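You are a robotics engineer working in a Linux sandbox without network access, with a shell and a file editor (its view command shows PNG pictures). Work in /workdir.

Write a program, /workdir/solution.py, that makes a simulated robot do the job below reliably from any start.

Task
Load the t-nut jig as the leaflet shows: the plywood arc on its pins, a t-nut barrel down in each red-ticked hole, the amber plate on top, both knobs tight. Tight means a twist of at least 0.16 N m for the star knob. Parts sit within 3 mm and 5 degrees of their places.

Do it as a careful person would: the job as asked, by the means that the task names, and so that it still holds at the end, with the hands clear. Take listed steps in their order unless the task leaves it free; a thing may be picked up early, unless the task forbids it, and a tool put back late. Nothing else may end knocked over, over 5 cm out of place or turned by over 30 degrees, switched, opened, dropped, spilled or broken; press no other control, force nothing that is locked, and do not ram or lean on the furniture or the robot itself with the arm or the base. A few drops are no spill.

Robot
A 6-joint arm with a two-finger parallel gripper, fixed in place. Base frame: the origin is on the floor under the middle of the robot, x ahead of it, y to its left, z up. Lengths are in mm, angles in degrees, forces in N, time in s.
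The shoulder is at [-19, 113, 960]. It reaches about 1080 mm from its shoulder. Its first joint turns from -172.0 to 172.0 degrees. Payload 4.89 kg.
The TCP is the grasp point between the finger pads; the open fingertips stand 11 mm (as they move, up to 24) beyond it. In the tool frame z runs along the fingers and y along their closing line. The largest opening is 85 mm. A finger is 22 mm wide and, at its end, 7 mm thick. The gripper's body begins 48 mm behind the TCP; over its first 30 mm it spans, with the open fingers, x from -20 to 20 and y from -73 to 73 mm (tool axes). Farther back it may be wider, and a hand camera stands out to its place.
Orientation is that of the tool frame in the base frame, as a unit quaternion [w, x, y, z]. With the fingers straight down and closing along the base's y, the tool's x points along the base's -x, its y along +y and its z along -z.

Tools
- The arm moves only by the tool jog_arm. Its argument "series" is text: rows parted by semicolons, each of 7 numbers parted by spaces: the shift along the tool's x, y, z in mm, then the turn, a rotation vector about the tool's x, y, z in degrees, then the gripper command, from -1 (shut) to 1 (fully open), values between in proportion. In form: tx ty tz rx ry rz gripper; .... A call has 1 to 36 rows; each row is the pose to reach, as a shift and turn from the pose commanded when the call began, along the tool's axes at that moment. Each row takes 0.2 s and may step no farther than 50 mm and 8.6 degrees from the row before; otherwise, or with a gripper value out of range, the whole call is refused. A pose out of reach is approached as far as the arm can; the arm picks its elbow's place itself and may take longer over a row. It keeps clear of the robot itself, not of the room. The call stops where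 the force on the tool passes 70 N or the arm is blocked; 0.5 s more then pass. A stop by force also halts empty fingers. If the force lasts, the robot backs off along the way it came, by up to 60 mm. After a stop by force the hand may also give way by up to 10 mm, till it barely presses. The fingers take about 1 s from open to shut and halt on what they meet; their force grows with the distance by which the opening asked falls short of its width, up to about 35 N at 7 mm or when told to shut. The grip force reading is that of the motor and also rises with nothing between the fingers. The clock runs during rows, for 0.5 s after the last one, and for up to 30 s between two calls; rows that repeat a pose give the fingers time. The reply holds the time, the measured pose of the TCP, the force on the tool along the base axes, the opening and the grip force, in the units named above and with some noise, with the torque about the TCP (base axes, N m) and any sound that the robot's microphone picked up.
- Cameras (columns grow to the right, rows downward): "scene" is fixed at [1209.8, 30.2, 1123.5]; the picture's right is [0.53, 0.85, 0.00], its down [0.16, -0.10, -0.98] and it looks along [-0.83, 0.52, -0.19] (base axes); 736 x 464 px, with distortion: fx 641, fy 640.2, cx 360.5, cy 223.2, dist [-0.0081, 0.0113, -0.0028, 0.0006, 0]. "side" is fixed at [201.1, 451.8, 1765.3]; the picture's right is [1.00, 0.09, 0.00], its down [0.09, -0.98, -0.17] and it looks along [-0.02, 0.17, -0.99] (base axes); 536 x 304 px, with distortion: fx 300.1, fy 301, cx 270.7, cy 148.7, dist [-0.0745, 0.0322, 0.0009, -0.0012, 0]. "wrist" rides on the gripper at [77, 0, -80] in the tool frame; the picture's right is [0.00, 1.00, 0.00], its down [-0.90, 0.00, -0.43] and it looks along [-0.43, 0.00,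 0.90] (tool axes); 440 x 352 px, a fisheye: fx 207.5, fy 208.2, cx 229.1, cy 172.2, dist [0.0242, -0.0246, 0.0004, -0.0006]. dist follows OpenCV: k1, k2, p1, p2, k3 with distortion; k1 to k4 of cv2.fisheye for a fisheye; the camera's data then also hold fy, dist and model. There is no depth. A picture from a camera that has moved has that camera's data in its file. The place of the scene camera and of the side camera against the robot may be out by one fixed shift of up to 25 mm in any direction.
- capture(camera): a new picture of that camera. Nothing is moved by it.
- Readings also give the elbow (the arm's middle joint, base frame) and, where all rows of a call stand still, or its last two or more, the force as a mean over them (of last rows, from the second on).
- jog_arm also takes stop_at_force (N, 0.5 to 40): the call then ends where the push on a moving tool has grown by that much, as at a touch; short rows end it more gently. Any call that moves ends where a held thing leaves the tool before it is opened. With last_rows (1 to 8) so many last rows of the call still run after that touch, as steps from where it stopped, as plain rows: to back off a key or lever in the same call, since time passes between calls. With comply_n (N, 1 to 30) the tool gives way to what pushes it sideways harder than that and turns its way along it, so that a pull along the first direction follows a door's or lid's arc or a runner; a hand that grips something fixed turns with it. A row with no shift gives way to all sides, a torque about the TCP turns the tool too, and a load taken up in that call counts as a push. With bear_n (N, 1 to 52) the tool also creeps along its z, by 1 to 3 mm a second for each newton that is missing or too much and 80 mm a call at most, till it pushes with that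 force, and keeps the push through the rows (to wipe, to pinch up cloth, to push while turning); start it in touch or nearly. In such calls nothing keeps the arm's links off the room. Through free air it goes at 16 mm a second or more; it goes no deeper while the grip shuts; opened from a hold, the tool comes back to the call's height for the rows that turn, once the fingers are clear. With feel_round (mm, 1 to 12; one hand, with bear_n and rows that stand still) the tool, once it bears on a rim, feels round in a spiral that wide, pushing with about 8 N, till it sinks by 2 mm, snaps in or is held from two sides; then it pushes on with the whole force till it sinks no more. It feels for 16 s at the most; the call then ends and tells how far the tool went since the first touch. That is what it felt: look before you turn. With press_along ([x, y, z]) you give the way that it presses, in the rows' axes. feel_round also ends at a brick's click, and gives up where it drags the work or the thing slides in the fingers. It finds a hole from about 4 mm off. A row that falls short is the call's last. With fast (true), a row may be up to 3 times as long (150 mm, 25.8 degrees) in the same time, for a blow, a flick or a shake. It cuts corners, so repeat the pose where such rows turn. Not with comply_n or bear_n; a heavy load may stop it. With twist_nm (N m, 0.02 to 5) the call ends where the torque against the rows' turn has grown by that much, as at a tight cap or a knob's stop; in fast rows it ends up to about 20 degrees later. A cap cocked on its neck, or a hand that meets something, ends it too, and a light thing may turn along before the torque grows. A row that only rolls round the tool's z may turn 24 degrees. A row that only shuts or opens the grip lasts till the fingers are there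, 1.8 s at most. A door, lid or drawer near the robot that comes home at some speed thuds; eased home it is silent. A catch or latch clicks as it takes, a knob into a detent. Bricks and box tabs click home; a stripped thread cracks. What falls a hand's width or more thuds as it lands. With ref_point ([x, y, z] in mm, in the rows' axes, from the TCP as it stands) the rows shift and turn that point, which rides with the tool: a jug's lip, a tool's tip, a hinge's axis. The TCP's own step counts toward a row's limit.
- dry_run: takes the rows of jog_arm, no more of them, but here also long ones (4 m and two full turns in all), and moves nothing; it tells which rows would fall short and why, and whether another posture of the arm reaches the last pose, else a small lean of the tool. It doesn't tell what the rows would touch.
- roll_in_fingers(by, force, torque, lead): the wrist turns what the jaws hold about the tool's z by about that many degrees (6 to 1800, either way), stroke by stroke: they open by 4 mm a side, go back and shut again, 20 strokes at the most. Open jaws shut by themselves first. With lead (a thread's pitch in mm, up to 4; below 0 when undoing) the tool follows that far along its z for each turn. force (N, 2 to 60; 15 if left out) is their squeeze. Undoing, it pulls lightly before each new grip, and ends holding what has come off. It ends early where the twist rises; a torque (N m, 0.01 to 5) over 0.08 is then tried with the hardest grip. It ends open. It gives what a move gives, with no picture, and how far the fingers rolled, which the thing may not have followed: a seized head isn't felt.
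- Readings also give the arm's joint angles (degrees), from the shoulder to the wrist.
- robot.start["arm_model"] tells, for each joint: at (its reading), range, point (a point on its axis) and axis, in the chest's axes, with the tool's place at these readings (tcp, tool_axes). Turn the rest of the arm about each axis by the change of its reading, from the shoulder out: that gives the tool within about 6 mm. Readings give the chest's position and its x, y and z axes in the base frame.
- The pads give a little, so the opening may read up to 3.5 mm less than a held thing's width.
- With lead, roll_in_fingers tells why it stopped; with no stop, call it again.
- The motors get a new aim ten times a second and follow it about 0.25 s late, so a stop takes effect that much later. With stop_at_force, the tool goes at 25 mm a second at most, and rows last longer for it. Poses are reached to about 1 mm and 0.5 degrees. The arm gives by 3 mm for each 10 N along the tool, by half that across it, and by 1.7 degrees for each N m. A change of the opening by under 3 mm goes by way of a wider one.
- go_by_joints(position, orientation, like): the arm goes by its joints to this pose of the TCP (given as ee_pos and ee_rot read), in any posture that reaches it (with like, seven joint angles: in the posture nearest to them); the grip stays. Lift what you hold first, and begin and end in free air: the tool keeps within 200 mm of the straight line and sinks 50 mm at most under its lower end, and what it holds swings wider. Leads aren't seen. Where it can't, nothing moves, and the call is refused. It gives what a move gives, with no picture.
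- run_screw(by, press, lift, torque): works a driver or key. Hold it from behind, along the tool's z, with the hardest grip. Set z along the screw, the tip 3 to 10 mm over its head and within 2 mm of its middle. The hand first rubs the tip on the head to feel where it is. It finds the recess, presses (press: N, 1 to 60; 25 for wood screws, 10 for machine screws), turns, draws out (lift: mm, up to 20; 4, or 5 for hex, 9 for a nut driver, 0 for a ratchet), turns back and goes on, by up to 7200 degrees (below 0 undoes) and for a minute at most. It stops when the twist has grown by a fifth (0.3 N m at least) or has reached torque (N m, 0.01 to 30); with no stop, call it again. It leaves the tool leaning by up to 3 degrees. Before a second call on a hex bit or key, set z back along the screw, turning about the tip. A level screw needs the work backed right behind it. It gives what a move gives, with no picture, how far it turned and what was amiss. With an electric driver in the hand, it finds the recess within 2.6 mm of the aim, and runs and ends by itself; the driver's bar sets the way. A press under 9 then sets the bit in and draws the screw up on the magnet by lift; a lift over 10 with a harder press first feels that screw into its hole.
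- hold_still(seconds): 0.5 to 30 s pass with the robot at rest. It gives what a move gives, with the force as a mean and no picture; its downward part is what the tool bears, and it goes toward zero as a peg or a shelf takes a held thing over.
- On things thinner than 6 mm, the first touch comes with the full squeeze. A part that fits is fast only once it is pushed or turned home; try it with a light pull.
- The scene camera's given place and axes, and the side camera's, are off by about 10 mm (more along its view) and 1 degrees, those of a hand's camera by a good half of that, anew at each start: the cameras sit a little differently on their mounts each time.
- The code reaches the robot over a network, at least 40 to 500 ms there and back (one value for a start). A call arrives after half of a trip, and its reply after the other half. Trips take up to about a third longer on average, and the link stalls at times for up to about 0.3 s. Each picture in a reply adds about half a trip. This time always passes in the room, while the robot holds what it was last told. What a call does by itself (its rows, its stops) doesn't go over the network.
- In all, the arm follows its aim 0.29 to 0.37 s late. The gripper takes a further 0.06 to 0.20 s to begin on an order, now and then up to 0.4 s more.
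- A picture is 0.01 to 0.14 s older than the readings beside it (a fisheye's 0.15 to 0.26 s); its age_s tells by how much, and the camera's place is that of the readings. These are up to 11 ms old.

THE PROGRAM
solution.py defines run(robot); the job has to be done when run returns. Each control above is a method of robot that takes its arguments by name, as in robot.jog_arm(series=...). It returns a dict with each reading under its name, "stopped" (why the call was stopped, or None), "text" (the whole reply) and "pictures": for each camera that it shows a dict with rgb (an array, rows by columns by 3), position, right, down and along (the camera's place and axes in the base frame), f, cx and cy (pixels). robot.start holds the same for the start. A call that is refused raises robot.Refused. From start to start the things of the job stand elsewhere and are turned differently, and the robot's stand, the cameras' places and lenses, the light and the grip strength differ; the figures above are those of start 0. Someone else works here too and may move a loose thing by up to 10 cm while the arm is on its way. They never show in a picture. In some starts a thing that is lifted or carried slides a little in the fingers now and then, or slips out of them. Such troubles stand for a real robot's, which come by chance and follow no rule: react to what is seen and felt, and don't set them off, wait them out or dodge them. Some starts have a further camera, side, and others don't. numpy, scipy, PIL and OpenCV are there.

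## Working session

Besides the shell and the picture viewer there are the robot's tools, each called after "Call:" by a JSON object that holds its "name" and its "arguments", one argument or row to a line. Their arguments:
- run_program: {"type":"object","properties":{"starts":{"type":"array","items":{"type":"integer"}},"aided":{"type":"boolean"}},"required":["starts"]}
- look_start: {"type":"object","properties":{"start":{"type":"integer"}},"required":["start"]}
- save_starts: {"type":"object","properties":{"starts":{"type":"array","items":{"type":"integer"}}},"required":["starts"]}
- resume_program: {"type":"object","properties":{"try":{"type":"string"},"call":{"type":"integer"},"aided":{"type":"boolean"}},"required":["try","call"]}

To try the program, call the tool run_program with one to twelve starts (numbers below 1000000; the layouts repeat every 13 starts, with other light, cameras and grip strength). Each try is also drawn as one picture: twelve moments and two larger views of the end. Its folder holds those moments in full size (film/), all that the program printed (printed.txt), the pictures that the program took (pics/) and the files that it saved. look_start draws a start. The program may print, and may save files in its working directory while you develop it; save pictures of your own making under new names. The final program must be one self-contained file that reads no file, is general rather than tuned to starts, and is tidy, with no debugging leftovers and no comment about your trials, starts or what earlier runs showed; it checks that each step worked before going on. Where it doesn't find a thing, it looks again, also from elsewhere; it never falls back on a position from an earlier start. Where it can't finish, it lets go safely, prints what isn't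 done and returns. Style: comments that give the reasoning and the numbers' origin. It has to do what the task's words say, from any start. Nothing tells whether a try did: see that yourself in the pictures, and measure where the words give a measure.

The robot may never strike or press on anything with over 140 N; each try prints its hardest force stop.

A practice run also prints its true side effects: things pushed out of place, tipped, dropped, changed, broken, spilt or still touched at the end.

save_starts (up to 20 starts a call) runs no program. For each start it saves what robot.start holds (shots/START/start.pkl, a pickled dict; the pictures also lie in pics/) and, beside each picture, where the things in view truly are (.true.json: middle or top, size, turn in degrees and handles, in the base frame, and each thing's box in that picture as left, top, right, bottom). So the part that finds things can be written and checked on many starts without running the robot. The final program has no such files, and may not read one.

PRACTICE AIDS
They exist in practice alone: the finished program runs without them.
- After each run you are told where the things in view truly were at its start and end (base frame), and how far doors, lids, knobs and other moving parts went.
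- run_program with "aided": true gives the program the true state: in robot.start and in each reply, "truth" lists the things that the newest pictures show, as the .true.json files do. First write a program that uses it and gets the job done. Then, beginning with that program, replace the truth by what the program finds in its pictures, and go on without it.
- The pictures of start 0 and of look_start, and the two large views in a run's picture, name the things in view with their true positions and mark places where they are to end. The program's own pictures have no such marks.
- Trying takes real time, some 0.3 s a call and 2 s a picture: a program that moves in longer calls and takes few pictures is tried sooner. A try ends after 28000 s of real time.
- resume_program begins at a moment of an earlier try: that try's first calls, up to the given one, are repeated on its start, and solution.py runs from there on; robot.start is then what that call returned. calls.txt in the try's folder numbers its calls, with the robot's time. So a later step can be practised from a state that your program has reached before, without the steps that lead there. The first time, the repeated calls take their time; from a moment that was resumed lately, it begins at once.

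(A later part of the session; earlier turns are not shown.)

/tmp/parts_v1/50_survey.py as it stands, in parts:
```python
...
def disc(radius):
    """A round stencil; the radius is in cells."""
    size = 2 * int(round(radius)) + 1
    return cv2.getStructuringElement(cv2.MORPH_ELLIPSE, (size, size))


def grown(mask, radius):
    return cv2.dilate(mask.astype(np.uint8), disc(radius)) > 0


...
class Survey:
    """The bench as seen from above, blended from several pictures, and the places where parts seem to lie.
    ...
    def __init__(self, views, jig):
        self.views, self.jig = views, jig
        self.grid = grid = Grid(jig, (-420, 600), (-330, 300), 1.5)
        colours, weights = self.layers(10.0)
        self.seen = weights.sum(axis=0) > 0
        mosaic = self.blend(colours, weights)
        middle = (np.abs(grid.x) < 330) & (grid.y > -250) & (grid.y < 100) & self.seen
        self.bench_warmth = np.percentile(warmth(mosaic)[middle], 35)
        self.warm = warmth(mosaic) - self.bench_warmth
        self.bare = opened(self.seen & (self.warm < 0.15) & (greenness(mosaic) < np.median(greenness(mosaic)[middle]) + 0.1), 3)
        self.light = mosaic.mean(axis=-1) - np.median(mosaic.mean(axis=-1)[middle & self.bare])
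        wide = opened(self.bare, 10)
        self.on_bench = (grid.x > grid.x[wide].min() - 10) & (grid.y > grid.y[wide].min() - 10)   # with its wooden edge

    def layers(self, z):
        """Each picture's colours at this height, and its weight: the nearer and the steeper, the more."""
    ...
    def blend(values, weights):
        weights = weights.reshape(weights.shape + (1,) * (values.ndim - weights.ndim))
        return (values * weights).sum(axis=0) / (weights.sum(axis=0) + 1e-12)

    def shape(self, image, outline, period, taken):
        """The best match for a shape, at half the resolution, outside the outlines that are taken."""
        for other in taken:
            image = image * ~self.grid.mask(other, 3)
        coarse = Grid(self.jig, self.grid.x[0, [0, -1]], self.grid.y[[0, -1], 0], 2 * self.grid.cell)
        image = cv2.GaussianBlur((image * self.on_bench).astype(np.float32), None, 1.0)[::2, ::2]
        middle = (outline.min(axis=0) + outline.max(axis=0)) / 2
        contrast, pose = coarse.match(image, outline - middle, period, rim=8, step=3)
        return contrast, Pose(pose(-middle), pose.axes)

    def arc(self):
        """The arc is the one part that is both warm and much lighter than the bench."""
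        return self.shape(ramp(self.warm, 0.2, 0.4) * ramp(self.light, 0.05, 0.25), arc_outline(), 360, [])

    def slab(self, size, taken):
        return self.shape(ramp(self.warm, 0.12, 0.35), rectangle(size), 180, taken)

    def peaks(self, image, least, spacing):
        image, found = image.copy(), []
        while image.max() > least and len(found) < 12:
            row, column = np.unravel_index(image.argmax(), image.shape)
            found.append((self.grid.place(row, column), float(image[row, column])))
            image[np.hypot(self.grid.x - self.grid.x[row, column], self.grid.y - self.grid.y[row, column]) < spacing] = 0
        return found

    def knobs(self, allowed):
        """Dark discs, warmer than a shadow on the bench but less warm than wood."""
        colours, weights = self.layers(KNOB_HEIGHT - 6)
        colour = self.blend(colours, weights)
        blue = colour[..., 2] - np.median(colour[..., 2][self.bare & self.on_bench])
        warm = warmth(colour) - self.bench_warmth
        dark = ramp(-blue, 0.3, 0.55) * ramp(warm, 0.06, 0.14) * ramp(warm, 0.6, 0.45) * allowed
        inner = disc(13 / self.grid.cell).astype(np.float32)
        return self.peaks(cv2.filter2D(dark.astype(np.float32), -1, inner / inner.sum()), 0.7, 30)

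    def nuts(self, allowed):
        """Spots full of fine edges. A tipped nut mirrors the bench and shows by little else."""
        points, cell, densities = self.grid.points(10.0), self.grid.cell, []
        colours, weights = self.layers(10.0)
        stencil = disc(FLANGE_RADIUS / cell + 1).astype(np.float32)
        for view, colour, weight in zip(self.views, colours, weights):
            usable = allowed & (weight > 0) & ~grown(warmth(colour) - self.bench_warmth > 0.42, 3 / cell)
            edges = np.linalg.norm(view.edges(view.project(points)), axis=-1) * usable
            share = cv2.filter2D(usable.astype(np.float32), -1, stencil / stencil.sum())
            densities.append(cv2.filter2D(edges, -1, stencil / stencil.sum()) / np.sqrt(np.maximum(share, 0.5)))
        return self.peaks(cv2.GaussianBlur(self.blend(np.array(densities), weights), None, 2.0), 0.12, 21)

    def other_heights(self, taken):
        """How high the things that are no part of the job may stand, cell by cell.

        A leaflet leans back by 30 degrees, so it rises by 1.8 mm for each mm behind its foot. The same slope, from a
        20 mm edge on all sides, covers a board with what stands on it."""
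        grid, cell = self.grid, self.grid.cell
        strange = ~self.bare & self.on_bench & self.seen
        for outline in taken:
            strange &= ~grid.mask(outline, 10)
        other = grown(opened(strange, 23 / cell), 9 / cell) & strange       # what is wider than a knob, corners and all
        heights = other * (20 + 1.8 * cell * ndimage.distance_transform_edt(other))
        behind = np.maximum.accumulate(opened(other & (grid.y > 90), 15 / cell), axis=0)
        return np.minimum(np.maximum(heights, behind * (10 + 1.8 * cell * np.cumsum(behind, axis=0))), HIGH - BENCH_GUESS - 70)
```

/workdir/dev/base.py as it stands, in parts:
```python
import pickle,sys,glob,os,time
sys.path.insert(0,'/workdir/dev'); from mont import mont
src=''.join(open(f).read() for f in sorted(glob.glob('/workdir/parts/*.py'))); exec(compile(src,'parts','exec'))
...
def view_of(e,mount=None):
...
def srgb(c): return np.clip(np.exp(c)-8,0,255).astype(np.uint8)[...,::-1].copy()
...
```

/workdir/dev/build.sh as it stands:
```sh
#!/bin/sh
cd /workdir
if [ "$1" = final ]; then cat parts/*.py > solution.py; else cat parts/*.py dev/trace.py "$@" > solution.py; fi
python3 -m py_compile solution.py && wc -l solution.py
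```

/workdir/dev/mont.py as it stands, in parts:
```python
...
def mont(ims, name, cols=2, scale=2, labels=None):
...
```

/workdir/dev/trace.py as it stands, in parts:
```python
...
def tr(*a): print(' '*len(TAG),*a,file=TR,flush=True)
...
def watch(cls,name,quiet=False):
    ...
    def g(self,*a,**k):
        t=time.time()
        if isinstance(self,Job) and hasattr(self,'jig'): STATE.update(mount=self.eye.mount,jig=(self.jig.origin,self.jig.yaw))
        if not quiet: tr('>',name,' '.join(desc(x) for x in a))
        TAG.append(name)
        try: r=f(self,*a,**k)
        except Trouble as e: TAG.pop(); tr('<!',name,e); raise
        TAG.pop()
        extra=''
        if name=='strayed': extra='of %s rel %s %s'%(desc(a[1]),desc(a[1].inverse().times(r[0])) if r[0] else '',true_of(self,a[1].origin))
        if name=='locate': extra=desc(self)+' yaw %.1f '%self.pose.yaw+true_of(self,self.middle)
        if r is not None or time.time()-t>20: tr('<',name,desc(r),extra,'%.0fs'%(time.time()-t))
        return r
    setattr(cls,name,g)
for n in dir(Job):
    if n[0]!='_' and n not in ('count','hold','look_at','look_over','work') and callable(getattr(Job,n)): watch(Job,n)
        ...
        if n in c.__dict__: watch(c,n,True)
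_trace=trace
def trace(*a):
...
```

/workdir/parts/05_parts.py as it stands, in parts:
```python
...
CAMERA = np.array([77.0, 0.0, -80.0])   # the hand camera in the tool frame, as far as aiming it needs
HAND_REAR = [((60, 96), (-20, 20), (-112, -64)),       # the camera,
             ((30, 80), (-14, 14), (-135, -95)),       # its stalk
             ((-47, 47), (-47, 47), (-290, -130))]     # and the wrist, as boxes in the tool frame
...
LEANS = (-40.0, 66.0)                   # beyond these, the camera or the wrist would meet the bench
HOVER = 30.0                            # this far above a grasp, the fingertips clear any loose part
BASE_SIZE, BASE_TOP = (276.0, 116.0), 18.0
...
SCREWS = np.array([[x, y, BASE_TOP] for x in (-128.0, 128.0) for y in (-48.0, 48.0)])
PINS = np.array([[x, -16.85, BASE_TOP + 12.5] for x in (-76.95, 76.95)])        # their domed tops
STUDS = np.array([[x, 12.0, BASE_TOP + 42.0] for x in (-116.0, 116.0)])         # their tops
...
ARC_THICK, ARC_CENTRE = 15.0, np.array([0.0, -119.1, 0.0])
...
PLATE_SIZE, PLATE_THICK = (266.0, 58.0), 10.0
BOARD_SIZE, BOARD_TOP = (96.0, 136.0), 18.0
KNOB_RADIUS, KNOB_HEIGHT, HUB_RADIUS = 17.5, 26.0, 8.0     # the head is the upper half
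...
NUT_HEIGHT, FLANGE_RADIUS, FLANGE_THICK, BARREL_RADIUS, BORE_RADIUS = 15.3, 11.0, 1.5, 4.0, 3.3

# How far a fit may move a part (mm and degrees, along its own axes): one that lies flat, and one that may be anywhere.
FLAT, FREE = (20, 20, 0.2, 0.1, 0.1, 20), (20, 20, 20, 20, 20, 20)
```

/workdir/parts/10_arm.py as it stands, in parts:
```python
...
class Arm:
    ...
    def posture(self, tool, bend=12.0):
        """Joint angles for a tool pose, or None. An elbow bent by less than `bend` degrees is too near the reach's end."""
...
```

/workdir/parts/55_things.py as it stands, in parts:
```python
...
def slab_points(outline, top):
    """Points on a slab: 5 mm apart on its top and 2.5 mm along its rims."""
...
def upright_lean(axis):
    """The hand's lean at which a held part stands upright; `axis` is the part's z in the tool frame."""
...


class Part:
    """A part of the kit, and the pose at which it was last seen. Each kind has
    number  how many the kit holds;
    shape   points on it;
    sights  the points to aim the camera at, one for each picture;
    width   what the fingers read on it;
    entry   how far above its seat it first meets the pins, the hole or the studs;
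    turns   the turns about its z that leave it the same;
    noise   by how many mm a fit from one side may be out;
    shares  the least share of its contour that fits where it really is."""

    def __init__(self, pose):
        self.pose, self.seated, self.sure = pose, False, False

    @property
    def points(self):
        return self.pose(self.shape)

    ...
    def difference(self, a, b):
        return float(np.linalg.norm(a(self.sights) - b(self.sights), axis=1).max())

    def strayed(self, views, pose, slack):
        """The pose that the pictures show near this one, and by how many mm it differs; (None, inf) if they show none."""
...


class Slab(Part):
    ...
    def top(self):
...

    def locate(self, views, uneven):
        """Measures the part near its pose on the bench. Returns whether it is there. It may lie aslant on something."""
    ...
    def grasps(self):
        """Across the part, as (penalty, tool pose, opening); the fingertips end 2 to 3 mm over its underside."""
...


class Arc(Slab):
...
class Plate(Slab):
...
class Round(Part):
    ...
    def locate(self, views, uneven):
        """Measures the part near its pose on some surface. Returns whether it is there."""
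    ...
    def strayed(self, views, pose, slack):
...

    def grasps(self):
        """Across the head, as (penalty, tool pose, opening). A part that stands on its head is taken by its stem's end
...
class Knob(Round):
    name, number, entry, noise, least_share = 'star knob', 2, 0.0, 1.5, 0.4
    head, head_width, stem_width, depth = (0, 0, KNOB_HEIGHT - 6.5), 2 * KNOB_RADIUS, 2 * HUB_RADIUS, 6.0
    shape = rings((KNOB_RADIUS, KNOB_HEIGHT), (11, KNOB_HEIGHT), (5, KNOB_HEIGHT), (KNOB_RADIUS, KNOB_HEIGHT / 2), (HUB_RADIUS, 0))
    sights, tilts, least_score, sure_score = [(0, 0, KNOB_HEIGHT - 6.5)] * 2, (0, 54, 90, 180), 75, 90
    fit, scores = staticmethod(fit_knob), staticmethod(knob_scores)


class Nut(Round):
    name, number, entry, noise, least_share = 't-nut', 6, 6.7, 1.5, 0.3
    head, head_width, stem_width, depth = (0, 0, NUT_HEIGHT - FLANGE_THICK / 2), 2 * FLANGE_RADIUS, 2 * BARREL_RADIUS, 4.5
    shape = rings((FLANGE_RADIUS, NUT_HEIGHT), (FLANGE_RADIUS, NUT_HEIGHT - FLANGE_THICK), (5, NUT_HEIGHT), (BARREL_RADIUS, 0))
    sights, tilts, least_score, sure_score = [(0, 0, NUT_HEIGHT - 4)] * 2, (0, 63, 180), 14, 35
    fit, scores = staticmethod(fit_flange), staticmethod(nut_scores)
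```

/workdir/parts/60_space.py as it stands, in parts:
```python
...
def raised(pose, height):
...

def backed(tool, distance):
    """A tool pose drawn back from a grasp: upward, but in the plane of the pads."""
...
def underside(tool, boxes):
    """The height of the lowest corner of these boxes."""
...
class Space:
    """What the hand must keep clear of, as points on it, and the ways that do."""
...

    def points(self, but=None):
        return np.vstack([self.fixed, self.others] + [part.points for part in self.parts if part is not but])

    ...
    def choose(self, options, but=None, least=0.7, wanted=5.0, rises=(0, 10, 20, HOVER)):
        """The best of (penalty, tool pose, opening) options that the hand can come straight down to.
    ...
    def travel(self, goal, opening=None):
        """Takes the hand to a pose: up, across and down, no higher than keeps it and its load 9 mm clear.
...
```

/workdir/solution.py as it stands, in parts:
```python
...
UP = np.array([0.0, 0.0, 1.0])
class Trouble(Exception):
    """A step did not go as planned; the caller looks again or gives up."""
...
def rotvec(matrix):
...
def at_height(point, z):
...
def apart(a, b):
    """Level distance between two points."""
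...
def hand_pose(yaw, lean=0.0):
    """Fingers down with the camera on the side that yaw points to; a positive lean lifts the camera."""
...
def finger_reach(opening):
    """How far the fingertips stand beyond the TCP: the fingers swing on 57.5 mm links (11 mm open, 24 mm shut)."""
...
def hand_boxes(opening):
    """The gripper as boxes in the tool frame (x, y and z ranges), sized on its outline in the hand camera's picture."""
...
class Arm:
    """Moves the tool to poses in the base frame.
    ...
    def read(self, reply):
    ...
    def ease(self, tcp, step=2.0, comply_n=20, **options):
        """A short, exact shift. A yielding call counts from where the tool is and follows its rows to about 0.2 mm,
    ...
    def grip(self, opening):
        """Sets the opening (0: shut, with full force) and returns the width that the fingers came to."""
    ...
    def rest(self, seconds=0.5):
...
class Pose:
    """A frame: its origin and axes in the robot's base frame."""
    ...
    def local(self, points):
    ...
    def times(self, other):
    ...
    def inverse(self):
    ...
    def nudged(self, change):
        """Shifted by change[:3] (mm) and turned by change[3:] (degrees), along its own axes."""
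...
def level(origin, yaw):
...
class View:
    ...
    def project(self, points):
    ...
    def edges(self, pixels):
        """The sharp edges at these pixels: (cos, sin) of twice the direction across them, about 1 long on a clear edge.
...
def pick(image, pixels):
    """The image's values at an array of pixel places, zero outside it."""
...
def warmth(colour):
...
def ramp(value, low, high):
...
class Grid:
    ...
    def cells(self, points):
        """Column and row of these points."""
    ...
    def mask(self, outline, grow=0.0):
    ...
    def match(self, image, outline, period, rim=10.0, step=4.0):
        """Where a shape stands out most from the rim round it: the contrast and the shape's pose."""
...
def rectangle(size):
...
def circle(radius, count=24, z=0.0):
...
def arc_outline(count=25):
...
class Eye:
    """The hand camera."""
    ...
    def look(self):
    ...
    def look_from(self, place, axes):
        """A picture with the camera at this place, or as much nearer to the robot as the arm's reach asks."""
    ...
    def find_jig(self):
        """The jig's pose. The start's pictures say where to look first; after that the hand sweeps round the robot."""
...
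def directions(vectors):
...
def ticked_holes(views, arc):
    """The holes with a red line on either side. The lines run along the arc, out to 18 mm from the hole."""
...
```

```bash
cd /workdir; python3 - <<'E'
s=open('parts/50_survey.py').read()
s=s.replace('''    def slab(self, size, taken):
        return self.shape(ramp(self.warm, 0.12, 0.35), rectangle(size), 180, taken)
''','''    def plate(self, woods):
        """The plate is warm on the bench. On the base or the arc, whose outlines are given, it is the yellower."""
        image = ramp(self.warm, 0.12, 0.35)
        for outline in woods:
            image = np.where(self.grid.mask(outline, 3), ramp(self.yellow, 0.36, 0.46), image)
        return image

    def board(self, taken):
        """The neighbouring job's wooden board."""
        return self.shape(ramp(self.warm, 0.12, 0.35), rectangle(BOARD_SIZE), 180, taken)

    def ground(self, tops):
        """The height of what a small part would lie on, cell by cell; `tops` are the outlines of the slabs' tops."""
        return np.max([self.grid.mask(top) * (top[:, 2].mean() - self.jig.origin[2]) for top in tops], axis=0)
''')
s=s.replace('''    def plate(self, woods):
        """The plate is warm on the bench. On the base or the arc, whose outlines are given, it is the yellower."""
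        image = ramp(self.warm, 0.12, 0.35)
        for outline in woods:
            image = np.where(self.grid.mask(outline, 3), ramp(self.yellow, 0.36, 0.46), image)
        return image
''','''    def plate(self, woods, taken):
        """The plate is warm on the bench. On the base or the arc, whose outlines are given, it is the yellower."""
        image = ramp(self.warm, 0.12, 0.35)
        for outline in woods:
            image = np.where(self.grid.mask(outline, 3), ramp(self.yellow, 0.38, 0.48), image)
        return self.shape(image, rectangle(PLATE_SIZE), 180, taken)
''')
s=s.replace('''        self.light = mosaic.mean(axis=-1) - np.median(mosaic.mean(axis=-1)[middle & self.bare])
''','''        colour = mosaic - np.median(mosaic[middle & self.bare], axis=0)
        self.light, self.yellow = colour.mean(axis=-1), colour[..., 1] - colour[..., 2]
''')
s=s.replace('''    def arc(self):
        """The arc is the one part that is both warm and much lighter than the bench."""
        return self.shape(ramp(self.warm, 0.2, 0.4) * ramp(self.light, 0.05, 0.25), arc_outline(), 360, [])
''','''    def arc(self):
        """The arc is the one part that is both warm and much lighter than the bench."""
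        return self.shape(ramp(self.warm, 0.2, 0.4) * ramp(self.light, 0.05, 0.25), arc_outline(), 360, [])
''')
s=s.replace('''        contrast, pose = coarse.match(image, outline - middle, period, rim=8, step=3)
        return contrast, Pose(pose(-middle), pose.axes)''','''        pose = coarse.match(image, outline - middle, period, rim=8, step=3)[1]
        return Pose(pose(-middle), pose.axes)''')
s=s.replace('''    def knobs(self, allowed):
        """Dark discs, warmer than a shadow on the bench but less warm than wood."""
        colours, weights = self.layers(KNOB_HEIGHT - 6)''','''    def knobs(self, allowed, ground):
        """Dark discs, warmer than a shadow on the bench but less warm than wood."""
        colours, weights = self.layers(ground + KNOB_HEIGHT - 6)''')
s=s.replace("inner / inner.sum()), 0.7, 30)","inner / inner.sum()), 0.55, 30)")
a=s.index('    def nuts('); b=s.index('    def other_heights')
s=s[:a]+'''    def nuts(self, allowed, ground):
        """Spots full of fine edges: a tipped nut mirrors the bench and shows by little else. On wood, cool spots."""
        points, cell, densities = self.grid.points(ground + 10), self.grid.cell, []
        colours, weights = self.layers(ground + 10)
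        stencil = disc(FLANGE_RADIUS / cell + 1).astype(np.float32)
        on_wood = ~grown(ground == 0, 6 / cell)
        for view, colour, weight in zip(self.views, colours, weights):
            warm = warmth(colour) - self.bench_warmth
            usable = allowed & (weight > 0) & (on_wood | ~grown(warm > 0.42, 3 / cell))
            marks = np.where(on_wood, 0.4 * ramp(warm, 0.55, 0.35), np.linalg.norm(view.edges(view.project(points)), axis=-1))
            share = cv2.filter2D(usable.astype(np.float32), -1, stencil / stencil.sum())
            density = cv2.filter2D((marks * usable).astype(np.float32), -1, stencil / stencil.sum())
            densities.append(density / np.sqrt(np.maximum(share, 0.5)))
        return self.peaks(cv2.GaussianBlur(self.blend(np.array(densities), weights), None, 2.0), 0.1, 21)

'''+s[b:]
open('parts/50_survey.py','w').write(s)

s=open('parts/55_things.py').read()
s=s.replace("(0, 54, 90, 180), 75, 90","(0, 54, 90, 180), 30, 55")
s=s.replace("    shares  the least share of its contour that fits where it really is.","    least_share  how much of its contour fits, at the least, where it really is.")
open('parts/55_things.py','w').write(s)
E
cat > parts/70_job.py <<'E'


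# ------------------------------------------------------------------------------------------------ finding the parts

class Scout:
    """Looks for the parts and keeps the space's list of them true."""

    def __init__(self, eye, jig, space):
        self.eye, self.jig, self.space = eye, jig, space
        self.survey = None          # the latest one
        self.board = None           # the neighbouring job's board, as the outline of its top
        self.open_bench = None      # the survey's cells on which a part can lie
        self.empty = []             # places that looked like a part from afar, but not from near

    def look_at(self, target, views, distance=75.0):
        """A close picture of a place, about 26 degrees off the vertical and from another side than the views so far."""
        sights, options = [directions(view.camera.origin - target) for view in views], []
        for yaw, lean, aside in itertools.product(range(0, 360, 20), range(-30, 31, 15), (0, 45)):
            axes = hand_pose(yaw, lean)
            tool = Pose(target - axes @ [aside, 0, distance], axes)
            sight = directions(tool(CAMERA) - target)
            slant, *others = np.degrees(np.arccos(np.clip(np.array([UP] + sights) @ sight, -1, 1)))
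            effort = np.linalg.norm(rotvec(self.eye.arm.axes.T @ axes)) / 200 + abs(lean) / 30
            options.append((sum(max(0, 35 - angle) for angle in others) / 10 + abs(slant - 26) / 10 + effort, tool, 85.0))
        self.space.travel(*self.space.choose(options, least=12, wanted=12, rises=(0,)))
        return self.eye.look()

    def look_over(self, part):
        views = []
        for sight in part.sights:
            views.append(self.look_at(part.pose(sight), views))
        return views

    def measure(self, part, uneven=False):
        """Measures a loose part from near; in doubt, from nearer still. Returns whether it is there."""
        try:
            views = self.look_over(part)
            found = part.locate(views, uneven)
            if not part.sure:
                for _ in range(3):
                    views.append(self.look_at(part.middle, views, 55.0))
                found = part.locate(views, uneven)
        except Trouble as trouble:
            print('What may be a %s cannot be looked at: %s.' % (part.name, trouble))
            found = False
        if not found:
            self.space.parts.remove(part)
        return found

    def overview(self):
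        """Takes the hand up over the jig."""
        self.space.travel(Pose(self.jig((0, -120, 200)), hand_pose(self.jig.yaw - 90, -8)), 85.0)

    def map_others(self, taken):
        """Enters the things that are no part of the job; they stay where they are."""
        survey, grid = self.survey, self.survey.grid
        board = survey.board(taken)
        self.board = board(rectangle(BOARD_SIZE) + BOARD_TOP * UP)
        heights = survey.other_heights(taken + [self.board])
        tops = grid.points(heights)[::3, ::3][heights[::3, ::3] > 0]
        self.space.others = np.vstack([tops, board(slab_points(rectangle(BOARD_SIZE), BOARD_TOP))])
        # Farther right than 480 mm lies the other job's kit.
        self.open_bench = survey.on_bench & ~grown(heights > 0, 5) & ~grid.mask(self.board, 1) & (grid.x < 480)

    def take_stock(self):
        """Forgets the loose parts, surveys the bench and measures them anew."""
        jig, space = self.jig, self.space
        self.overview()
        stands = [(-270, -240), (-270, 0), (-60, 0), (-60, -240), (150, -240), (150, 0), (350, 0), (350, -240)]
        views = [self.eye.look_from(jig((x, y, 270)), hand_pose(jig.yaw - 90, -8)) for x, y in stands]
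        self.survey = survey = Survey(views, jig)
        grid, base = survey.grid, jig(rectangle(BASE_SIZE) + BASE_TOP * UP)

        space.parts = [part for part in space.parts if part.seated]
        if not space.known(Arc):
            space.parts.append(Arc(survey.arc()))
        if not space.known(Plate):
            woods = [base, space.known(Arc)[0].top]
            space.parts.append(Plate(survey.plate(woods, [] if self.board is None else [self.board])))
        if self.board is None:
            self.map_others([base] + [slab.top for slab in space.known(Slab)])
        for slab in space.known(Slab, seated=False):
            self.measure(slab)

        ground = survey.ground([base] + [slab.top for slab in space.known(Slab)])
        allowed = self.open_bench.copy()
        steel = [(jig(place), 7.0) for place in np.vstack([SCREWS, PINS, STUDS])]
        for place, radius in steel + [(part.middle, part.head_width / 2 + 2) for part in space.known(Round)]:
            allowed &= ~grid.mask(place + circle(radius))
        for kind, search in ((Knob, survey.knobs), (Nut, survey.nuts)):
            wanted = kind.number - len(space.known(kind))
            places = [place for place, _ in search(allowed, ground)]
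            places.sort(key=lambda place: any(apart(place, other) < 8 for other in self.empty))
            for place in places[:2 * wanted + 2]:
                if len(space.known(kind)) < kind.number:
                    near = ground[grid.mask(place + circle(kind.head_width / 2 + 4))]
                    space.parts.append(kind(level(place + np.median(near) * UP, 0)))
                    if not self.measure(space.parts[-1], uneven=near.max() > 0):
                        self.empty.append(place)
            for part in space.known(kind):
                allowed &= ~grid.mask(part.middle + circle(part.head_width / 2 + 10))
E
cat > parts/80_job.py <<'E'


# ------------------------------------------------------------------------------------------------ handling the parts

class Hand:
    """Takes parts, sets them down and puts them into their seats."""

    def __init__(self, arm, scout):
        self.arm, self.scout, self.eye, self.space = arm, scout, scout.eye, scout.space
        self.part, self.held = None, None       # the part in the fingers, and its pose in the tool frame

    def hold(self, part, held):
        self.part, self.held = part, held
        self.space.load = None if part is None else np.array([held(part.shape).min(axis=0), held(part.shape).max(axis=0)]).T

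    def confirm(self, part):
        """Makes sure that a part still lies where it was measured; someone else may have moved it."""
        if part.strayed([self.eye.look()], part.pose, LYING)[1] > part.noise + 1.5:
            raise Trouble('the %s is no longer where it was' % part.name)

    def grasp(self, part, tool, opening):
        arm = self.arm
        self.space.travel(backed(tool, HOVER), opening)
        self.confirm(part)
        pads = np.array([0, 0, finger_reach(part.width) - 4])
        if arm.ease(tool(pads) - arm.axes @ pads, step=3.0, stop_at_force=6):
            raise Trouble('the fingers met something beside the %s' % part.name)
        self.confirm(part)
        # The closing pads centre the part between them and square it to themselves.
        planned, (x, _, z) = tool.inverse().times(part.pose), arm.tool.local(part.pose.origin)
        if abs(arm.grip(0) - part.width) > 4:
            raise Trouble('the fingers did not close on the %s' % part.name)
        self.space.parts.remove(part)
        self.hold(part, Pose([x, planned.origin[1], z], planned.axes))

    def lift(self):
        self.arm.ease(backed(self.arm.tool, HOVER).origin, step=5.0)

    def release(self, opening):
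        """Opens the fingers and draws them up. The part is entered as it was let go."""
        part = self.part
        part.pose = self.arm.tool.times(self.held)
        self.arm.grip(opening)
        self.hold(None, None)
        self.space.parts.append(part)
        self.lift()
        return part

    def fetch(self, kind):
        """Ends with a part of this kind upright in an upright hand. What lies on the jig or on other parts goes first."""
        space = self.space
        for _ in range(5):
            def order(part):
                return 10 * part.tilt + apart(part.middle, self.arm.chest) - 1000 * (part.points[:, 2].min() - space.floor > 6)

            for part in sorted(space.known(kind, seated=False), key=order):
                try:
                    plan = space.choose(part.grasps(), but=part)
                    break
                except Trouble as trouble:
                    print('A %s is passed over: %s.' % (part.name, trouble))
            else:
                raise Trouble('no %s can be taken' % kind.name)
            self.grasp(part, *plan)
            self.lift()
            if abs(upright_lean(self.held.axes[:, 2])) < 5:
                return
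            self.set_down()
            part.pose = level(at_height(part.pose.origin if isinstance(part, Slab) else part.middle, space.floor), part.pose.yaw)
            if not self.scout.measure(part):
                raise Trouble('the %s did not stay where it was set down' % kind.name)
        raise Trouble('the %s does not come upright' % kind.name)

    def set_down(self):
        """Stands the held part on a free spot in easy reach, as upright as the hand's lean allows."""
        arm, space, part, grid = self.arm, self.space, self.part, self.scout.survey.grid
        free = self.scout.open_bench & (grid.x < 380) & (np.linalg.norm((grid.points() - arm.chest)[..., :2], axis=2) < 920)
        columns, rows = np.clip(np.round(grid.cells(space.points())).astype(int), 0, np.array(free.shape[::-1]) - 1).T
        free[rows, columns] = False
        gaps = (grid.cell * ndimage.distance_transform_edt(np.pad(free, 1))[1:-1, 1:-1]).astype(np.float32)
        spots, options = grid.points()[::16, ::16].reshape(-1, 3), []
        lean = np.clip(upright_lean(self.held.axes[:, 2]), *LEANS)
        for yaw in range(0, 360, 30):
            hand = Pose([0, 0, 0], hand_pose(yaw, lean))
            points = hand(self.held(part.shape))
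            lowest = min(points[:, 2].min(), underside(hand, hand_boxes(part.width) + HAND_REAR) - 2)
            tcps = spots - at_height(points.mean(axis=0), lowest)
            gap = pick(gaps, grid.cells(tcps[:, None] + points[::7])).min(axis=1)
            options += [(apart(tcp, arm.tcp) / 200 + max(0, 50 - room) / 5, Pose(tcp, hand.axes), part.width + 10)
                        for tcp, room in zip(tcps, gap) if room > 12]
        tool, opening = space.choose(options, least=4)
        space.travel(raised(tool, HOVER))
        if not arm.ease(tool.origin + 4 * UP, step=3.0, stop_at_force=6):
            arm.ease(tool.origin - UP, step=1.0, stop_at_force=3)
        self.release(opening)

    def present(self, seat):
        """Brings the held part over its seat and checks how it sits in the fingers: it may have slid.
        Returns the seat, turned as suits the hand, and the opening to let go with."""
        arm, space, part = self.arm, self.space, self.part
        for _ in range(3):
            seats = [seat.nudged([0, 0, 0, 0, 0, yaw]) for yaw in part.turns]
            tool, opening = space.choose([(penalty, pose.times(self.held.inverse()), part.width + margin)
                                          for pose in seats for penalty, margin in ((0, 10), (1.5, 6))])
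            space.travel(raised(tool, part.entry + 20))
            found, shift = part.strayed([self.eye.look()], arm.tool.times(self.held), HELD)
            if shift < part.noise:
                return tool.times(self.held), opening
            if found is None:
                break
            self.hold(part, arm.tool.inverse().times(found))
        raise Trouble('the %s has slid in the fingers' % part.name)

    def insert(self, seat):
        """Lowers the held part into its seat. Where it lands on a rim instead, it is tried again a little to the side.
        Returns the opening to let go with."""
        arm, part = self.arm, self.part
        for offsets in (np.zeros((2, 3)), circle(0.8, 6), circle(1.6, 10)):
            turned, opening = self.present(seat)
            for offset in offsets:
                place = turned.origin + offset
                arm.ease(place + (part.entry + 2.5) * UP - arm.axes @ self.held.origin, step=3.0, stop_at_force=10)
                arm.ease(place - 2.5 * UP - arm.axes @ self.held.origin, step=1.0, comply_n=2, stop_at_force=6)
                if arm.tool(self.held.origin)[2] < seat.origin[2] + 2.5:
                    return opening
                arm.ease(arm.tcp + 2.5 * UP)
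            self.lift()
        raise Trouble('the %s does not go into its seat' % part.name)

    def tighten(self):
        """Runs the held knob down its stud (5.6 turns of 1.25 mm) till it takes 0.3 N m, about twice what is asked."""
        arm = self.arm
        for _ in range(5):
            stopped = arm.read(arm.robot.roll_in_fingers(by=1800, force=20, torque=0.3, lead=1.25))['stopped']
            arm.aim, arm.aim_axes, arm.opening = arm.tcp, arm.axes, arm.width
            if stopped and 'rose to the torque' in stopped:
                return
        raise Trouble('the knob does not get tight')

    def free(self):
        """After a trouble: sets down what the fingers still hold, and draws them clear."""
        arm = self.arm
        arm.rest()
        if self.part and arm.width > 4 and arm.opening == 0:
            self.lift()
            self.set_down()
        else:
            self.hold(None, None)
            arm.grip(min(arm.width + 8, 85.0))
            self.lift()


# ------------------------------------------------------------------------------------------------ the job

class Job:
    def __init__(self, arm):
        eye = Eye(arm)
        self.jig = eye.find_jig()
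        self.space = Space(arm, self.jig)
        self.scout = Scout(eye, self.jig, self.space)
        self.hand = Hand(arm, self.scout)
        self.stale = True       # whether the loose parts may lie elsewhere than is known

    def sits(self, part, views):
        """Whether the pictures show a part in its seat."""
        return part.strayed(views, part.pose, SEATED)[1] < part.noise + 1.5

    def load(self, kind, seat):
        """Puts a part of this kind into its seat and checks it there. Returns the pictures of it."""
        hand, space = self.hand, self.space
        for _ in range(8):
            try:
                if self.stale or not space.known(kind, seated=False):
                    hand.free() if self.scout.survey else None
                    self.scout.take_stock()
                    self.stale = False
                hand.fetch(kind)
                opening = hand.insert(raised(seat, 7.0) if kind is Knob else seat)
                if kind is Knob:
                    hand.tighten()
                    opening = hand.arm.width
                part = hand.release(opening)
                part.pose = seat
                views = [hand.eye.look()] if kind is Nut else self.scout.look_over(part)
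                if not self.sits(part, views):
                    raise Trouble('the %s does not sit right' % kind.name)
                part.seated = True
                return views
            except Trouble as trouble:
                print('Looking again: %s.' % trouble)
                self.stale = True
        raise Trouble('the %s could not be loaded' % kind.name)

    def work(self):
        jig = self.jig
        arc = Pose(jig(BASE_TOP * UP), jig.axes)
        ticked = ticked_holes(self.load(Arc, arc), arc)
        for hole in ticked:
            self.load(Nut, Pose(arc(hole - Nut.entry * UP), jig.axes))
        plate = BASE_TOP + ARC_THICK + NUT_HEIGHT - Nut.entry
        self.load(Plate, Pose(jig(at_height(STUDS.mean(axis=0), plate)), jig.axes))
        for stud in STUDS:
            self.load(Knob, Pose(jig(at_height(stud, plate + PLATE_THICK)), jig.axes))
        self.scout.overview()


def run(robot):
    Job(Arm(robot)).work()
E
git -C /workdir status >/dev/null 2>&1 || true
mv parts/70_job.py parts/70_scout.py
python3 - <<'E'
import os
os.chdir('/workdir')
s=open('parts/60_space.py').read()
s=s.replace('''    def points(self, but=None):''','''    def known(self, kind, seated=None):
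        return [part for part in self.parts if isinstance(part, kind) and seated in (None, part.seated)]

    def points(self, but=None):''')
open('parts/60_space.py','w').write(s)
s=open('parts/05_parts.py').read()
a=s.index('# How far a fit may move')
s=s[:a]+'''# How far a fit may move a part, in mm and degrees along its own axes.
FREE = (20, 20, 20, 20, 20, 20)         # one that may be anywhere
FLAT = (20, 20, 0.2, 0.1, 0.1, 20)      # one that lies flat
LYING = (3, 3, 0.2, 0.1, 0.1, 3)        # one that was measured before
HELD = (3, 3, 2, 3, 6, 20)              # one in the fingers
SEATED = (4, 4, 3, 1, 3, 20)            # one on the jig
'''
open('parts/05_parts.py','w').write(s)
s=open('dev/trace.py').read()
a=s.index('for n in dir(Job):'); b=s.index('_trace=trace')
s=s[:a]+'''for c in (Job,Hand,Scout):
    for n in dir(c):
        if n[0]!='_' and n not in ('hold','look_at','look_over','work','lift') and callable(getattr(c,n)): watch(c,n)
watch(Space,'choose',True); watch(Eye,'find_jig')
for c in (Part,Slab,Round):
    for n in ('strayed','locate'):
        if n in c.__dict__ and (c,n)!=(Part,'strayed') : watch(c,n,True)
Slab.strayed=Part.strayed; watch(Slab,'strayed',True)
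for n in ('knobs','nuts'):
    def wrapf(f,n=n):
        def g(self,*a):
            r=f(self,*a); tr('CAND',n,' '.join('(%.0f,%.0f)%.2f'%(p[0],p[1],s) for p,s in r)); return r
        return g
    setattr(Survey,n,wrapf(getattr(Survey,n)))
'''+s[b:]
s=s.replace("if isinstance(self,Job) and hasattr(self,'jig'): STATE.update(mount=self.eye.mount,jig=(self.jig.origin,self.jig.yaw))","if isinstance(self,Scout): STATE.update(mount=self.eye.mount,jig=(self.jig.origin,self.jig.yaw))")
open('dev/trace.py','w').write(s)
E
sh dev/build.sh; python3 -m pyflakes solution.py 2>/dev/null | head
```

```text
1619 solution.py
```

```bash
cd /workdir; python3 - <<'E'
s=open('parts/80_job.py').read()
s=s.replace('''        self.arm.ease(backed(self.arm.tool, HOVER).origin, step=5.0)
''','''        above = backed(self.arm.tool, HOVER)
        if self.arm.posture(above, bend=5.0) is not None:
            self.arm.ease(above.origin, step=5.0)
''')
s=s.replace('''            self.hold(part, arm.tool.inverse().times(found))
''','''            self.hold(part, arm.tool.inverse().times(found))
            if isinstance(part, Knob) and self.held.axes[2, 2] > -np.cos(np.radians(4)):
                break       # the wrist could not turn it about its own axis
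''')
open('parts/80_job.py','w').write(s)
s=open('parts/55_things.py').read()
s=s.replace('''        return float(np.linalg.norm(a(self.sights) - b(self.sights), axis=1).max())''','''        points = np.vstack([self.sights, np.zeros(3)])
        return float(np.linalg.norm(a(points) - b(points), axis=1).max())''')
s=s.replace("'star knob', 2, 0.0, 1.5, 0.4","'star knob', 2, 0.0, 2.0, 0.4").replace("'t-nut', 6, 6.7, 1.5, 0.3","'t-nut', 6, 6.7, 2.0, 0.3")
open('parts/55_things.py','w').write(s)
E
sh dev/build.sh; cat > dev/f2.py <<'E'
# offline: run take_stock's candidate search on logged survey pictures. f2.py out run[:k] ...  (k = which survey)
exec(open('/workdir/dev/base.py').read())
ims=[]
for d in sys.argv[2:]:
    d,_,k=d.partition(':'); k=int(k or 0)
    L=load(d); jig=level(*L[-1]['state']['jig']); E=[e for e in L if e['tag'].endswith(('survey','take_stock'))][8*k:8*k+8]; V=[view_of(e) for e in E]
    T=list({tuple(t['centre']):t for e in E for t in e['truth']}.values())
    def near(p,n): return min(apart(p,t['centre']) for t in T if n in t['name'])
    t0=time.time(); S=Survey(V,jig); base=jig(rectangle(BASE_SIZE)+BASE_TOP*UP)
    arc=Arc(S.arc()); plate=Plate(S.plate([base,arc.top],[])); taken=[base,arc.top,plate.top]
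    board=S.board(taken); bo=board(rectangle(BOARD_SIZE))
    H=S.other_heights(taken+[bo]); allowed=S.on_bench&~grown(H>0,5)&(S.grid.x<480)&~S.grid.mask(bo,1); G=S.ground(taken)
    for p in jig(np.vstack([SCREWS,PINS,STUDS])): allowed&=~S.grid.mask(p+circle(7))
    K=S.knobs(allowed,G)
    for k,_ in K[:2]: allowed&=~S.grid.mask(k+circle(27))
    N=S.nuts(allowed,G)
    print(d[-7:],'%.1fs arc e%.0f plate e%.0f'%(time.time()-t0,near(arc.middle,'arc'),near(plate.middle,'amber')),'K',' '.join('%.2f/%.0f'%(s,near(p,'knob')) for p,s in K),'N',' '.join('%.2f/%.0f'%(s,near(p,'long')) for p,s in N))
    im=srgb(S.blend(*S.layers(G+10.)))
    for o in taken+[bo]: cv2.polylines(im,[np.round(S.grid.cells(o)).astype(np.int32)],True,(0,255,0))
    for p,s in K: cv2.circle(im,tuple(np.round(S.grid.cells(p)).astype(int)),14,(255,255,255),1)
    for i,(p,s) in enumerate(N): cv2.circle(im,tuple(np.round(S.grid.cells(p)).astype(int)),10,(0,0,255) if i<6 else (0,255,255),1)
    ims.append(im[::-1])
mont(ims,sys.argv[1],3,0.85)
E
(python3 dev/f2.py v/s1.png runs/012_start1[4-9] runs/013_start0:2) & (python3 dev/f2.py v/s2.png runs/012_start2*); wait
```

```text
1624 solution.py
start20 18.3s arc e3 plate e2 K 1.00/1 1.00/2 0.74/188 0.70/369 0.68/280 0.62/384 0.56/393 0.55/208 N 0.36/0 0.35/2 0.35/2 0.32/4 0.31/1 0.30/5 0.21/21 0.20/32 0.20/21 0.18/18 0.18/23 0.17/104
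start21 8.7s arc e4 plate e1 K 1.00/1 1.00/3 0.72/159 0.70/283 0.62/273 0.61/179 N 0.36/2 0.35/4 0.34/2 0.33/2 0.24/4 0.24/3 0.20/111 0.20/18 0.19/118 0.18/109 0.18/134 0.17/127
start22 8.0s arc e1 plate e1 K 1.00/1 1.00/1 0.68/317 0.62/338 0.58/327 0.57/228 N 0.34/2 0.33/1 0.31/2 0.31/1 0.30/1 0.29/2 0.20/90 0.18/108 0.18/179 0.17/57 0.17/125 0.16/101
start23 7.8s arc e2 plate e1 K 1.00/1 1.00/1 0.69/257 0.67/370 0.67/165 0.61/390 0.61/136 0.60/195 0.56/391 N 0.33/2 0.33/1 0.32/2 0.31/2 0.29/1 0.23/2 0.18/136 0.17/117 0.16/70 0.15/241 0.15/154 0.15/92
start24 8.2s arc e2 plate e2 K 1.00/1 1.00/2 0.71/364 0.67/383 0.64/385 0.60/107 N 0.35/3 0.34/2 0.33/2 0.33/1 0.33/2 0.33/2 0.23/167 0.22/106 0.21/147 0.20/94 0.19/54 0.19/86
start25 7.6s arc e1 plate e1 K 1.00/1 1.00/2 0.73/252 0.73/306 0.69/222 0.67/336 0.65/373 0.62/364 0.56/363 N 0.37/2 0.36/111 0.35/2 0.34/1 0.33/1 0.31/2 0.30/89 0.29/132 0.28/89 0.28/1 0.27/20 0.25/67
start14 23.7s arc e3 plate e3 K 1.00/1 1.00/1 0.59/388 0.56/400 N 0.35/1 0.33/1 0.33/6 0.33/3 0.32/1 0.31/0 0.20/19 0.19/603 0.18/20 0.18/21 0.18/20 0.17/44
start15 12.2s arc e2 plate e2 K 1.00/1 0.99/1 0.70/289 0.69/261 0.64/317 0.60/361 0.56/346 N 0.32/1 0.32/2 0.30/1 0.29/1 0.29/1 0.24/4 0.18/508 0.18/23 0.16/88 0.16/486 0.16/20 0.16/43
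start16 8.2s arc e2 plate e3 K 1.00/1 1.00/1 0.69/366 0.69/301 0.66/331 0.62/196 0.59/392 0.57/385 N 0.39/3 0.36/2 0.32/1 0.31/2 0.29/1 0.28/1 0.18/66 0.18/320 0.17/549 0.17/83 0.17/65 0.17/109
start17 7.5s arc e4 plate e2 K 1.00/2 1.00/2 0.82/385 0.78/243 0.74/379 0.71/190 0.64/355 0.63/271 0.62/472 0.62/384 N 0.34/89 0.32/3 0.31/120 0.31/105 0.30/1 0.30/93 0.29/97 0.29/1 0.29/126 0.29/99 0.29/119 0.28/117
start18 7.7s arc e3 plate e1 K 1.00/1 1.00/2 0.72/73 0.69/99 0.58/54 N 0.33/2 0.33/2 0.32/1 0.32/1 0.30/1 0.27/1 0.19/181 0.18/123 0.18/20 0.17/20 0.16/162 0.16/20
start19 7.6s arc e2 plate e1 K 1.00/0 1.00/2 0.73/280 0.64/198 0.63/260 0.60/216 N 0.33/2 0.32/2 0.31/2 0.31/1 0.31/0 0.29/1 0.18/99 0.18/19 0.17/132 0.17/22 0.17/111 0.17/157
_start0 11.9s arc e3 plate e1 K 1.00/1 1.00/1 0.78/59 0.72/74 0.71/51 0.67/238 0.67/97 0.65/219 0.65/203 N 0.32/1 0.31/5 0.29/2 0.29/3 0.28/3 0.28/0 0.23/23 0.22/90 0.19/49 0.19/107 0.17/92 0.17/70
```

View /workdir/v/s1.png

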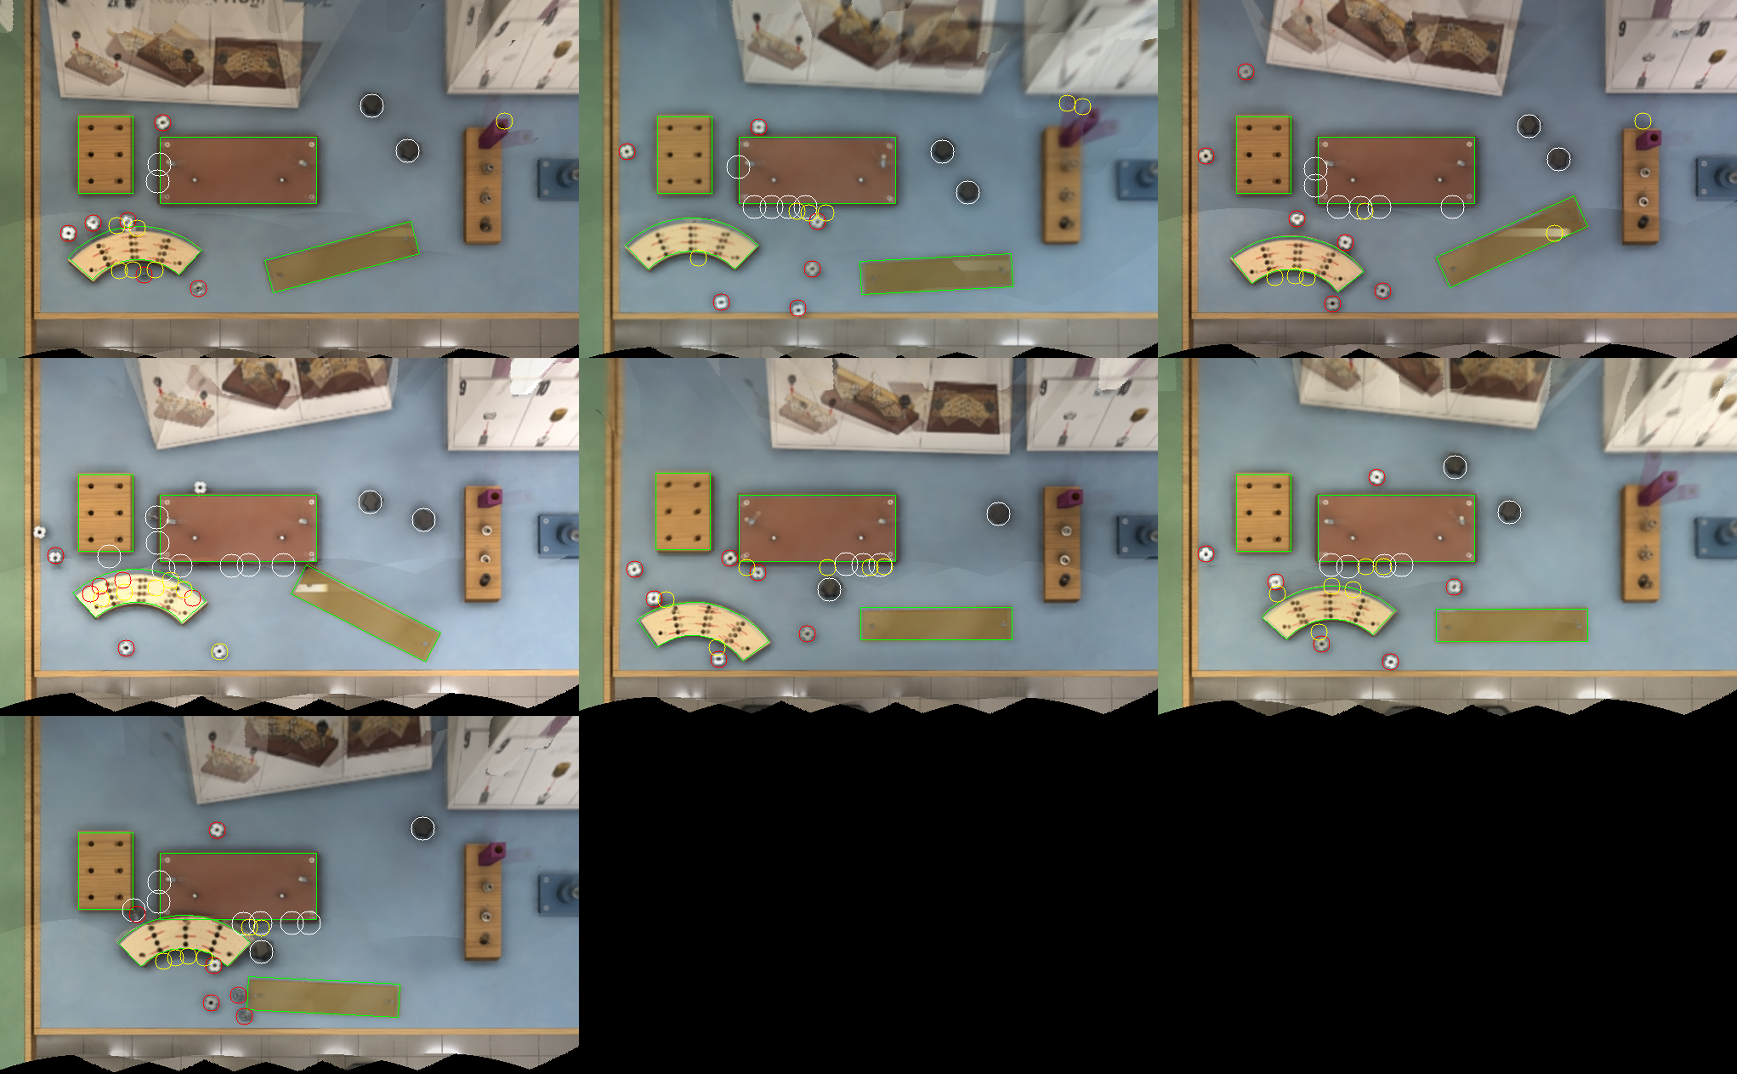

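```bash
cd /workdir; python3 - <<'E'
s=open('parts/50_survey.py').read()
a=s.index('    def nuts('); b=s.index('    def other_heights')
s=s[:a]+'''    def nuts(self, allowed, ground):
        """On the bench, spots full of fine edges: a tipped nut mirrors the bench and shows by little else. A nut
        gives 0.23 or more, a slab's rim about 0.2. On a slab, spots that are far less warm than the rest of it."""
        points, cell, densities = self.grid.points(ground + 10), self.grid.cell, []
        colours, weights = self.layers(ground + 10)
        stencil = disc(FLANGE_RADIUS / cell + 1).astype(np.float32)
        stencil /= stencil.sum()
        for view, colour, weight in zip(self.views, colours, weights):
            usable = allowed & (ground == 0) & (weight > 0) & ~grown(warmth(colour) - self.bench_warmth > 0.42, 3 / cell)
            edges = np.linalg.norm(view.edges(view.project(points)), axis=-1) * usable
            share = cv2.filter2D(usable.astype(np.float32), -1, stencil)
            densities.append(cv2.filter2D(edges, -1, stencil) / np.sqrt(np.maximum(share, 0.5)))
        on_bench = self.peaks(cv2.GaussianBlur(self.blend(np.array(densities), weights), None, 2.0), 0.12, 21)

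        warm, cool = warmth(self.blend(colours, weights)) - self.bench_warmth, np.zeros(ground.shape, np.float32)
        for height in np.unique(ground[ground > 0]):
            slab = (ground == height) & ~grown(ground == 0, 4 / cell) & allowed
            if slab.any():
                cool[slab] = ramp(warm[slab] / np.median(warm[slab]), 0.8, 0.5)
        on_slabs = self.peaks(cv2.filter2D(cool, -1, stencil), 0.15, 21)
        clear = sum(score > 0.22 for _, score in on_bench)
        return on_bench[:clear] + on_slabs[:3] + on_bench[clear:]

'''+s[b:]
open('parts/50_survey.py','w').write(s)
s=open('parts/70_scout.py').read()
s=s.replace(" & ~grid.mask(self.board, 1) & (grid.x < 480)"," & (grid.x < 480)").replace("survey.ground([base] +","survey.ground([base, self.board] +")
s=s.replace("places[:2 * wanted + 2]","places[:wanted + 5]")
s=s.replace("the neighbouring job's board, as the outline of its top","the wooden board beside the jig, as the outline of its top")
open('parts/70_scout.py','w').write(s)
s=open('parts/50_survey.py').read()
s=s.replace('''"""The neighbouring job's wooden board."""''','''"""The wooden board beside the jig."""''')
open('parts/50_survey.py','w').write(s)
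s=open('dev/f2.py').read()
s=s.replace("&~S.grid.mask(bo,1); G=S.ground(taken)","; G=S.ground(taken+[bo+18*UP])")
open('dev/f2.py','w').write(s)
E
sh dev/build.sh; (python3 dev/f2.py v/s1.png runs/012_start1[4-7] runs/013_start0:2 | sed 's/K .* N/N/') & (python3 dev/f2.py v/s2.png runs/012_start2[1-5]| sed 's/K .* N/N/'); wait
```

```text
1632 solution.py
start21 15.2s arc e4 plate e1 N 0.36/2 0.35/4 0.34/2 0.33/2 0.24/4 0.24/3 0.38/305 0.26/284 0.21/51 0.20/111 0.20/18 0.19/118 0.18/109 0.18/134 0.17/127
start22 9.2s arc e1 plate e1 N 0.34/2 0.33/1 0.31/2 0.31/1 0.30/1 0.29/2 0.20/72 0.18/93 0.16/110 0.16/101 0.16/178 0.16/62 0.16/82 0.15/21 0.15/130
start23 8.2s arc e2 plate e1 N 0.33/2 0.33/1 0.32/2 0.31/2 0.29/1 0.23/2 0.19/188 0.19/183 0.17/191 0.18/136 0.17/117 0.16/70 0.15/241 0.15/154 0.15/92
start24 10.8s arc e2 plate e2 N 0.35/3 0.34/2 0.33/2 0.33/1 0.33/2 0.33/2 0.70/159 0.65/139 0.55/120 0.16/140 0.16/116 0.16/82 0.15/22 0.15/146 0.15/19
start25 9.4s arc e1 plate e1 N 0.37/2 0.35/2 0.34/1 0.33/1 0.31/2 0.28/1 0.20/20 0.20/44 0.19/98 0.19/105 0.19/132 0.18/21
start14 15.8s arc e3 plate e3 N 0.35/1 0.33/1 0.33/6 0.32/3 0.32/1 0.31/0 0.26/35 0.24/38 0.22/37 0.20/19 0.19/603 0.18/21 0.17/44 0.17/151 0.17/102
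start15 9.0s arc e2 plate e2 N 0.32/1 0.32/2 0.30/1 0.29/1 0.29/1 0.24/4 0.28/145 0.27/154 0.26/145 0.18/508 0.18/23 0.16/88 0.16/486 0.16/20 0.16/43
start16 9.0s arc e2 plate e3 N 0.39/3 0.36/2 0.32/1 0.31/2 0.29/1 0.28/1 0.39/321 0.26/301 0.18/66 0.17/549 0.17/83 0.17/65 0.17/109 0.17/19
start17 9.3s arc e4 plate e2 N 0.32/3 0.30/1 0.29/1 0.26/3 0.25/4 0.24/4 0.69/202 0.68/185 0.28/108 0.21/109 0.20/117 0.19/18 0.19/129 0.18/64 0.18/74
_start0 11.6s arc e3 plate e1 N 0.32/1 0.31/5 0.29/2 0.29/3 0.28/3 0.28/0 0.23/23 0.22/90 0.19/49 0.19/107 0.17/92 0.17/70
```

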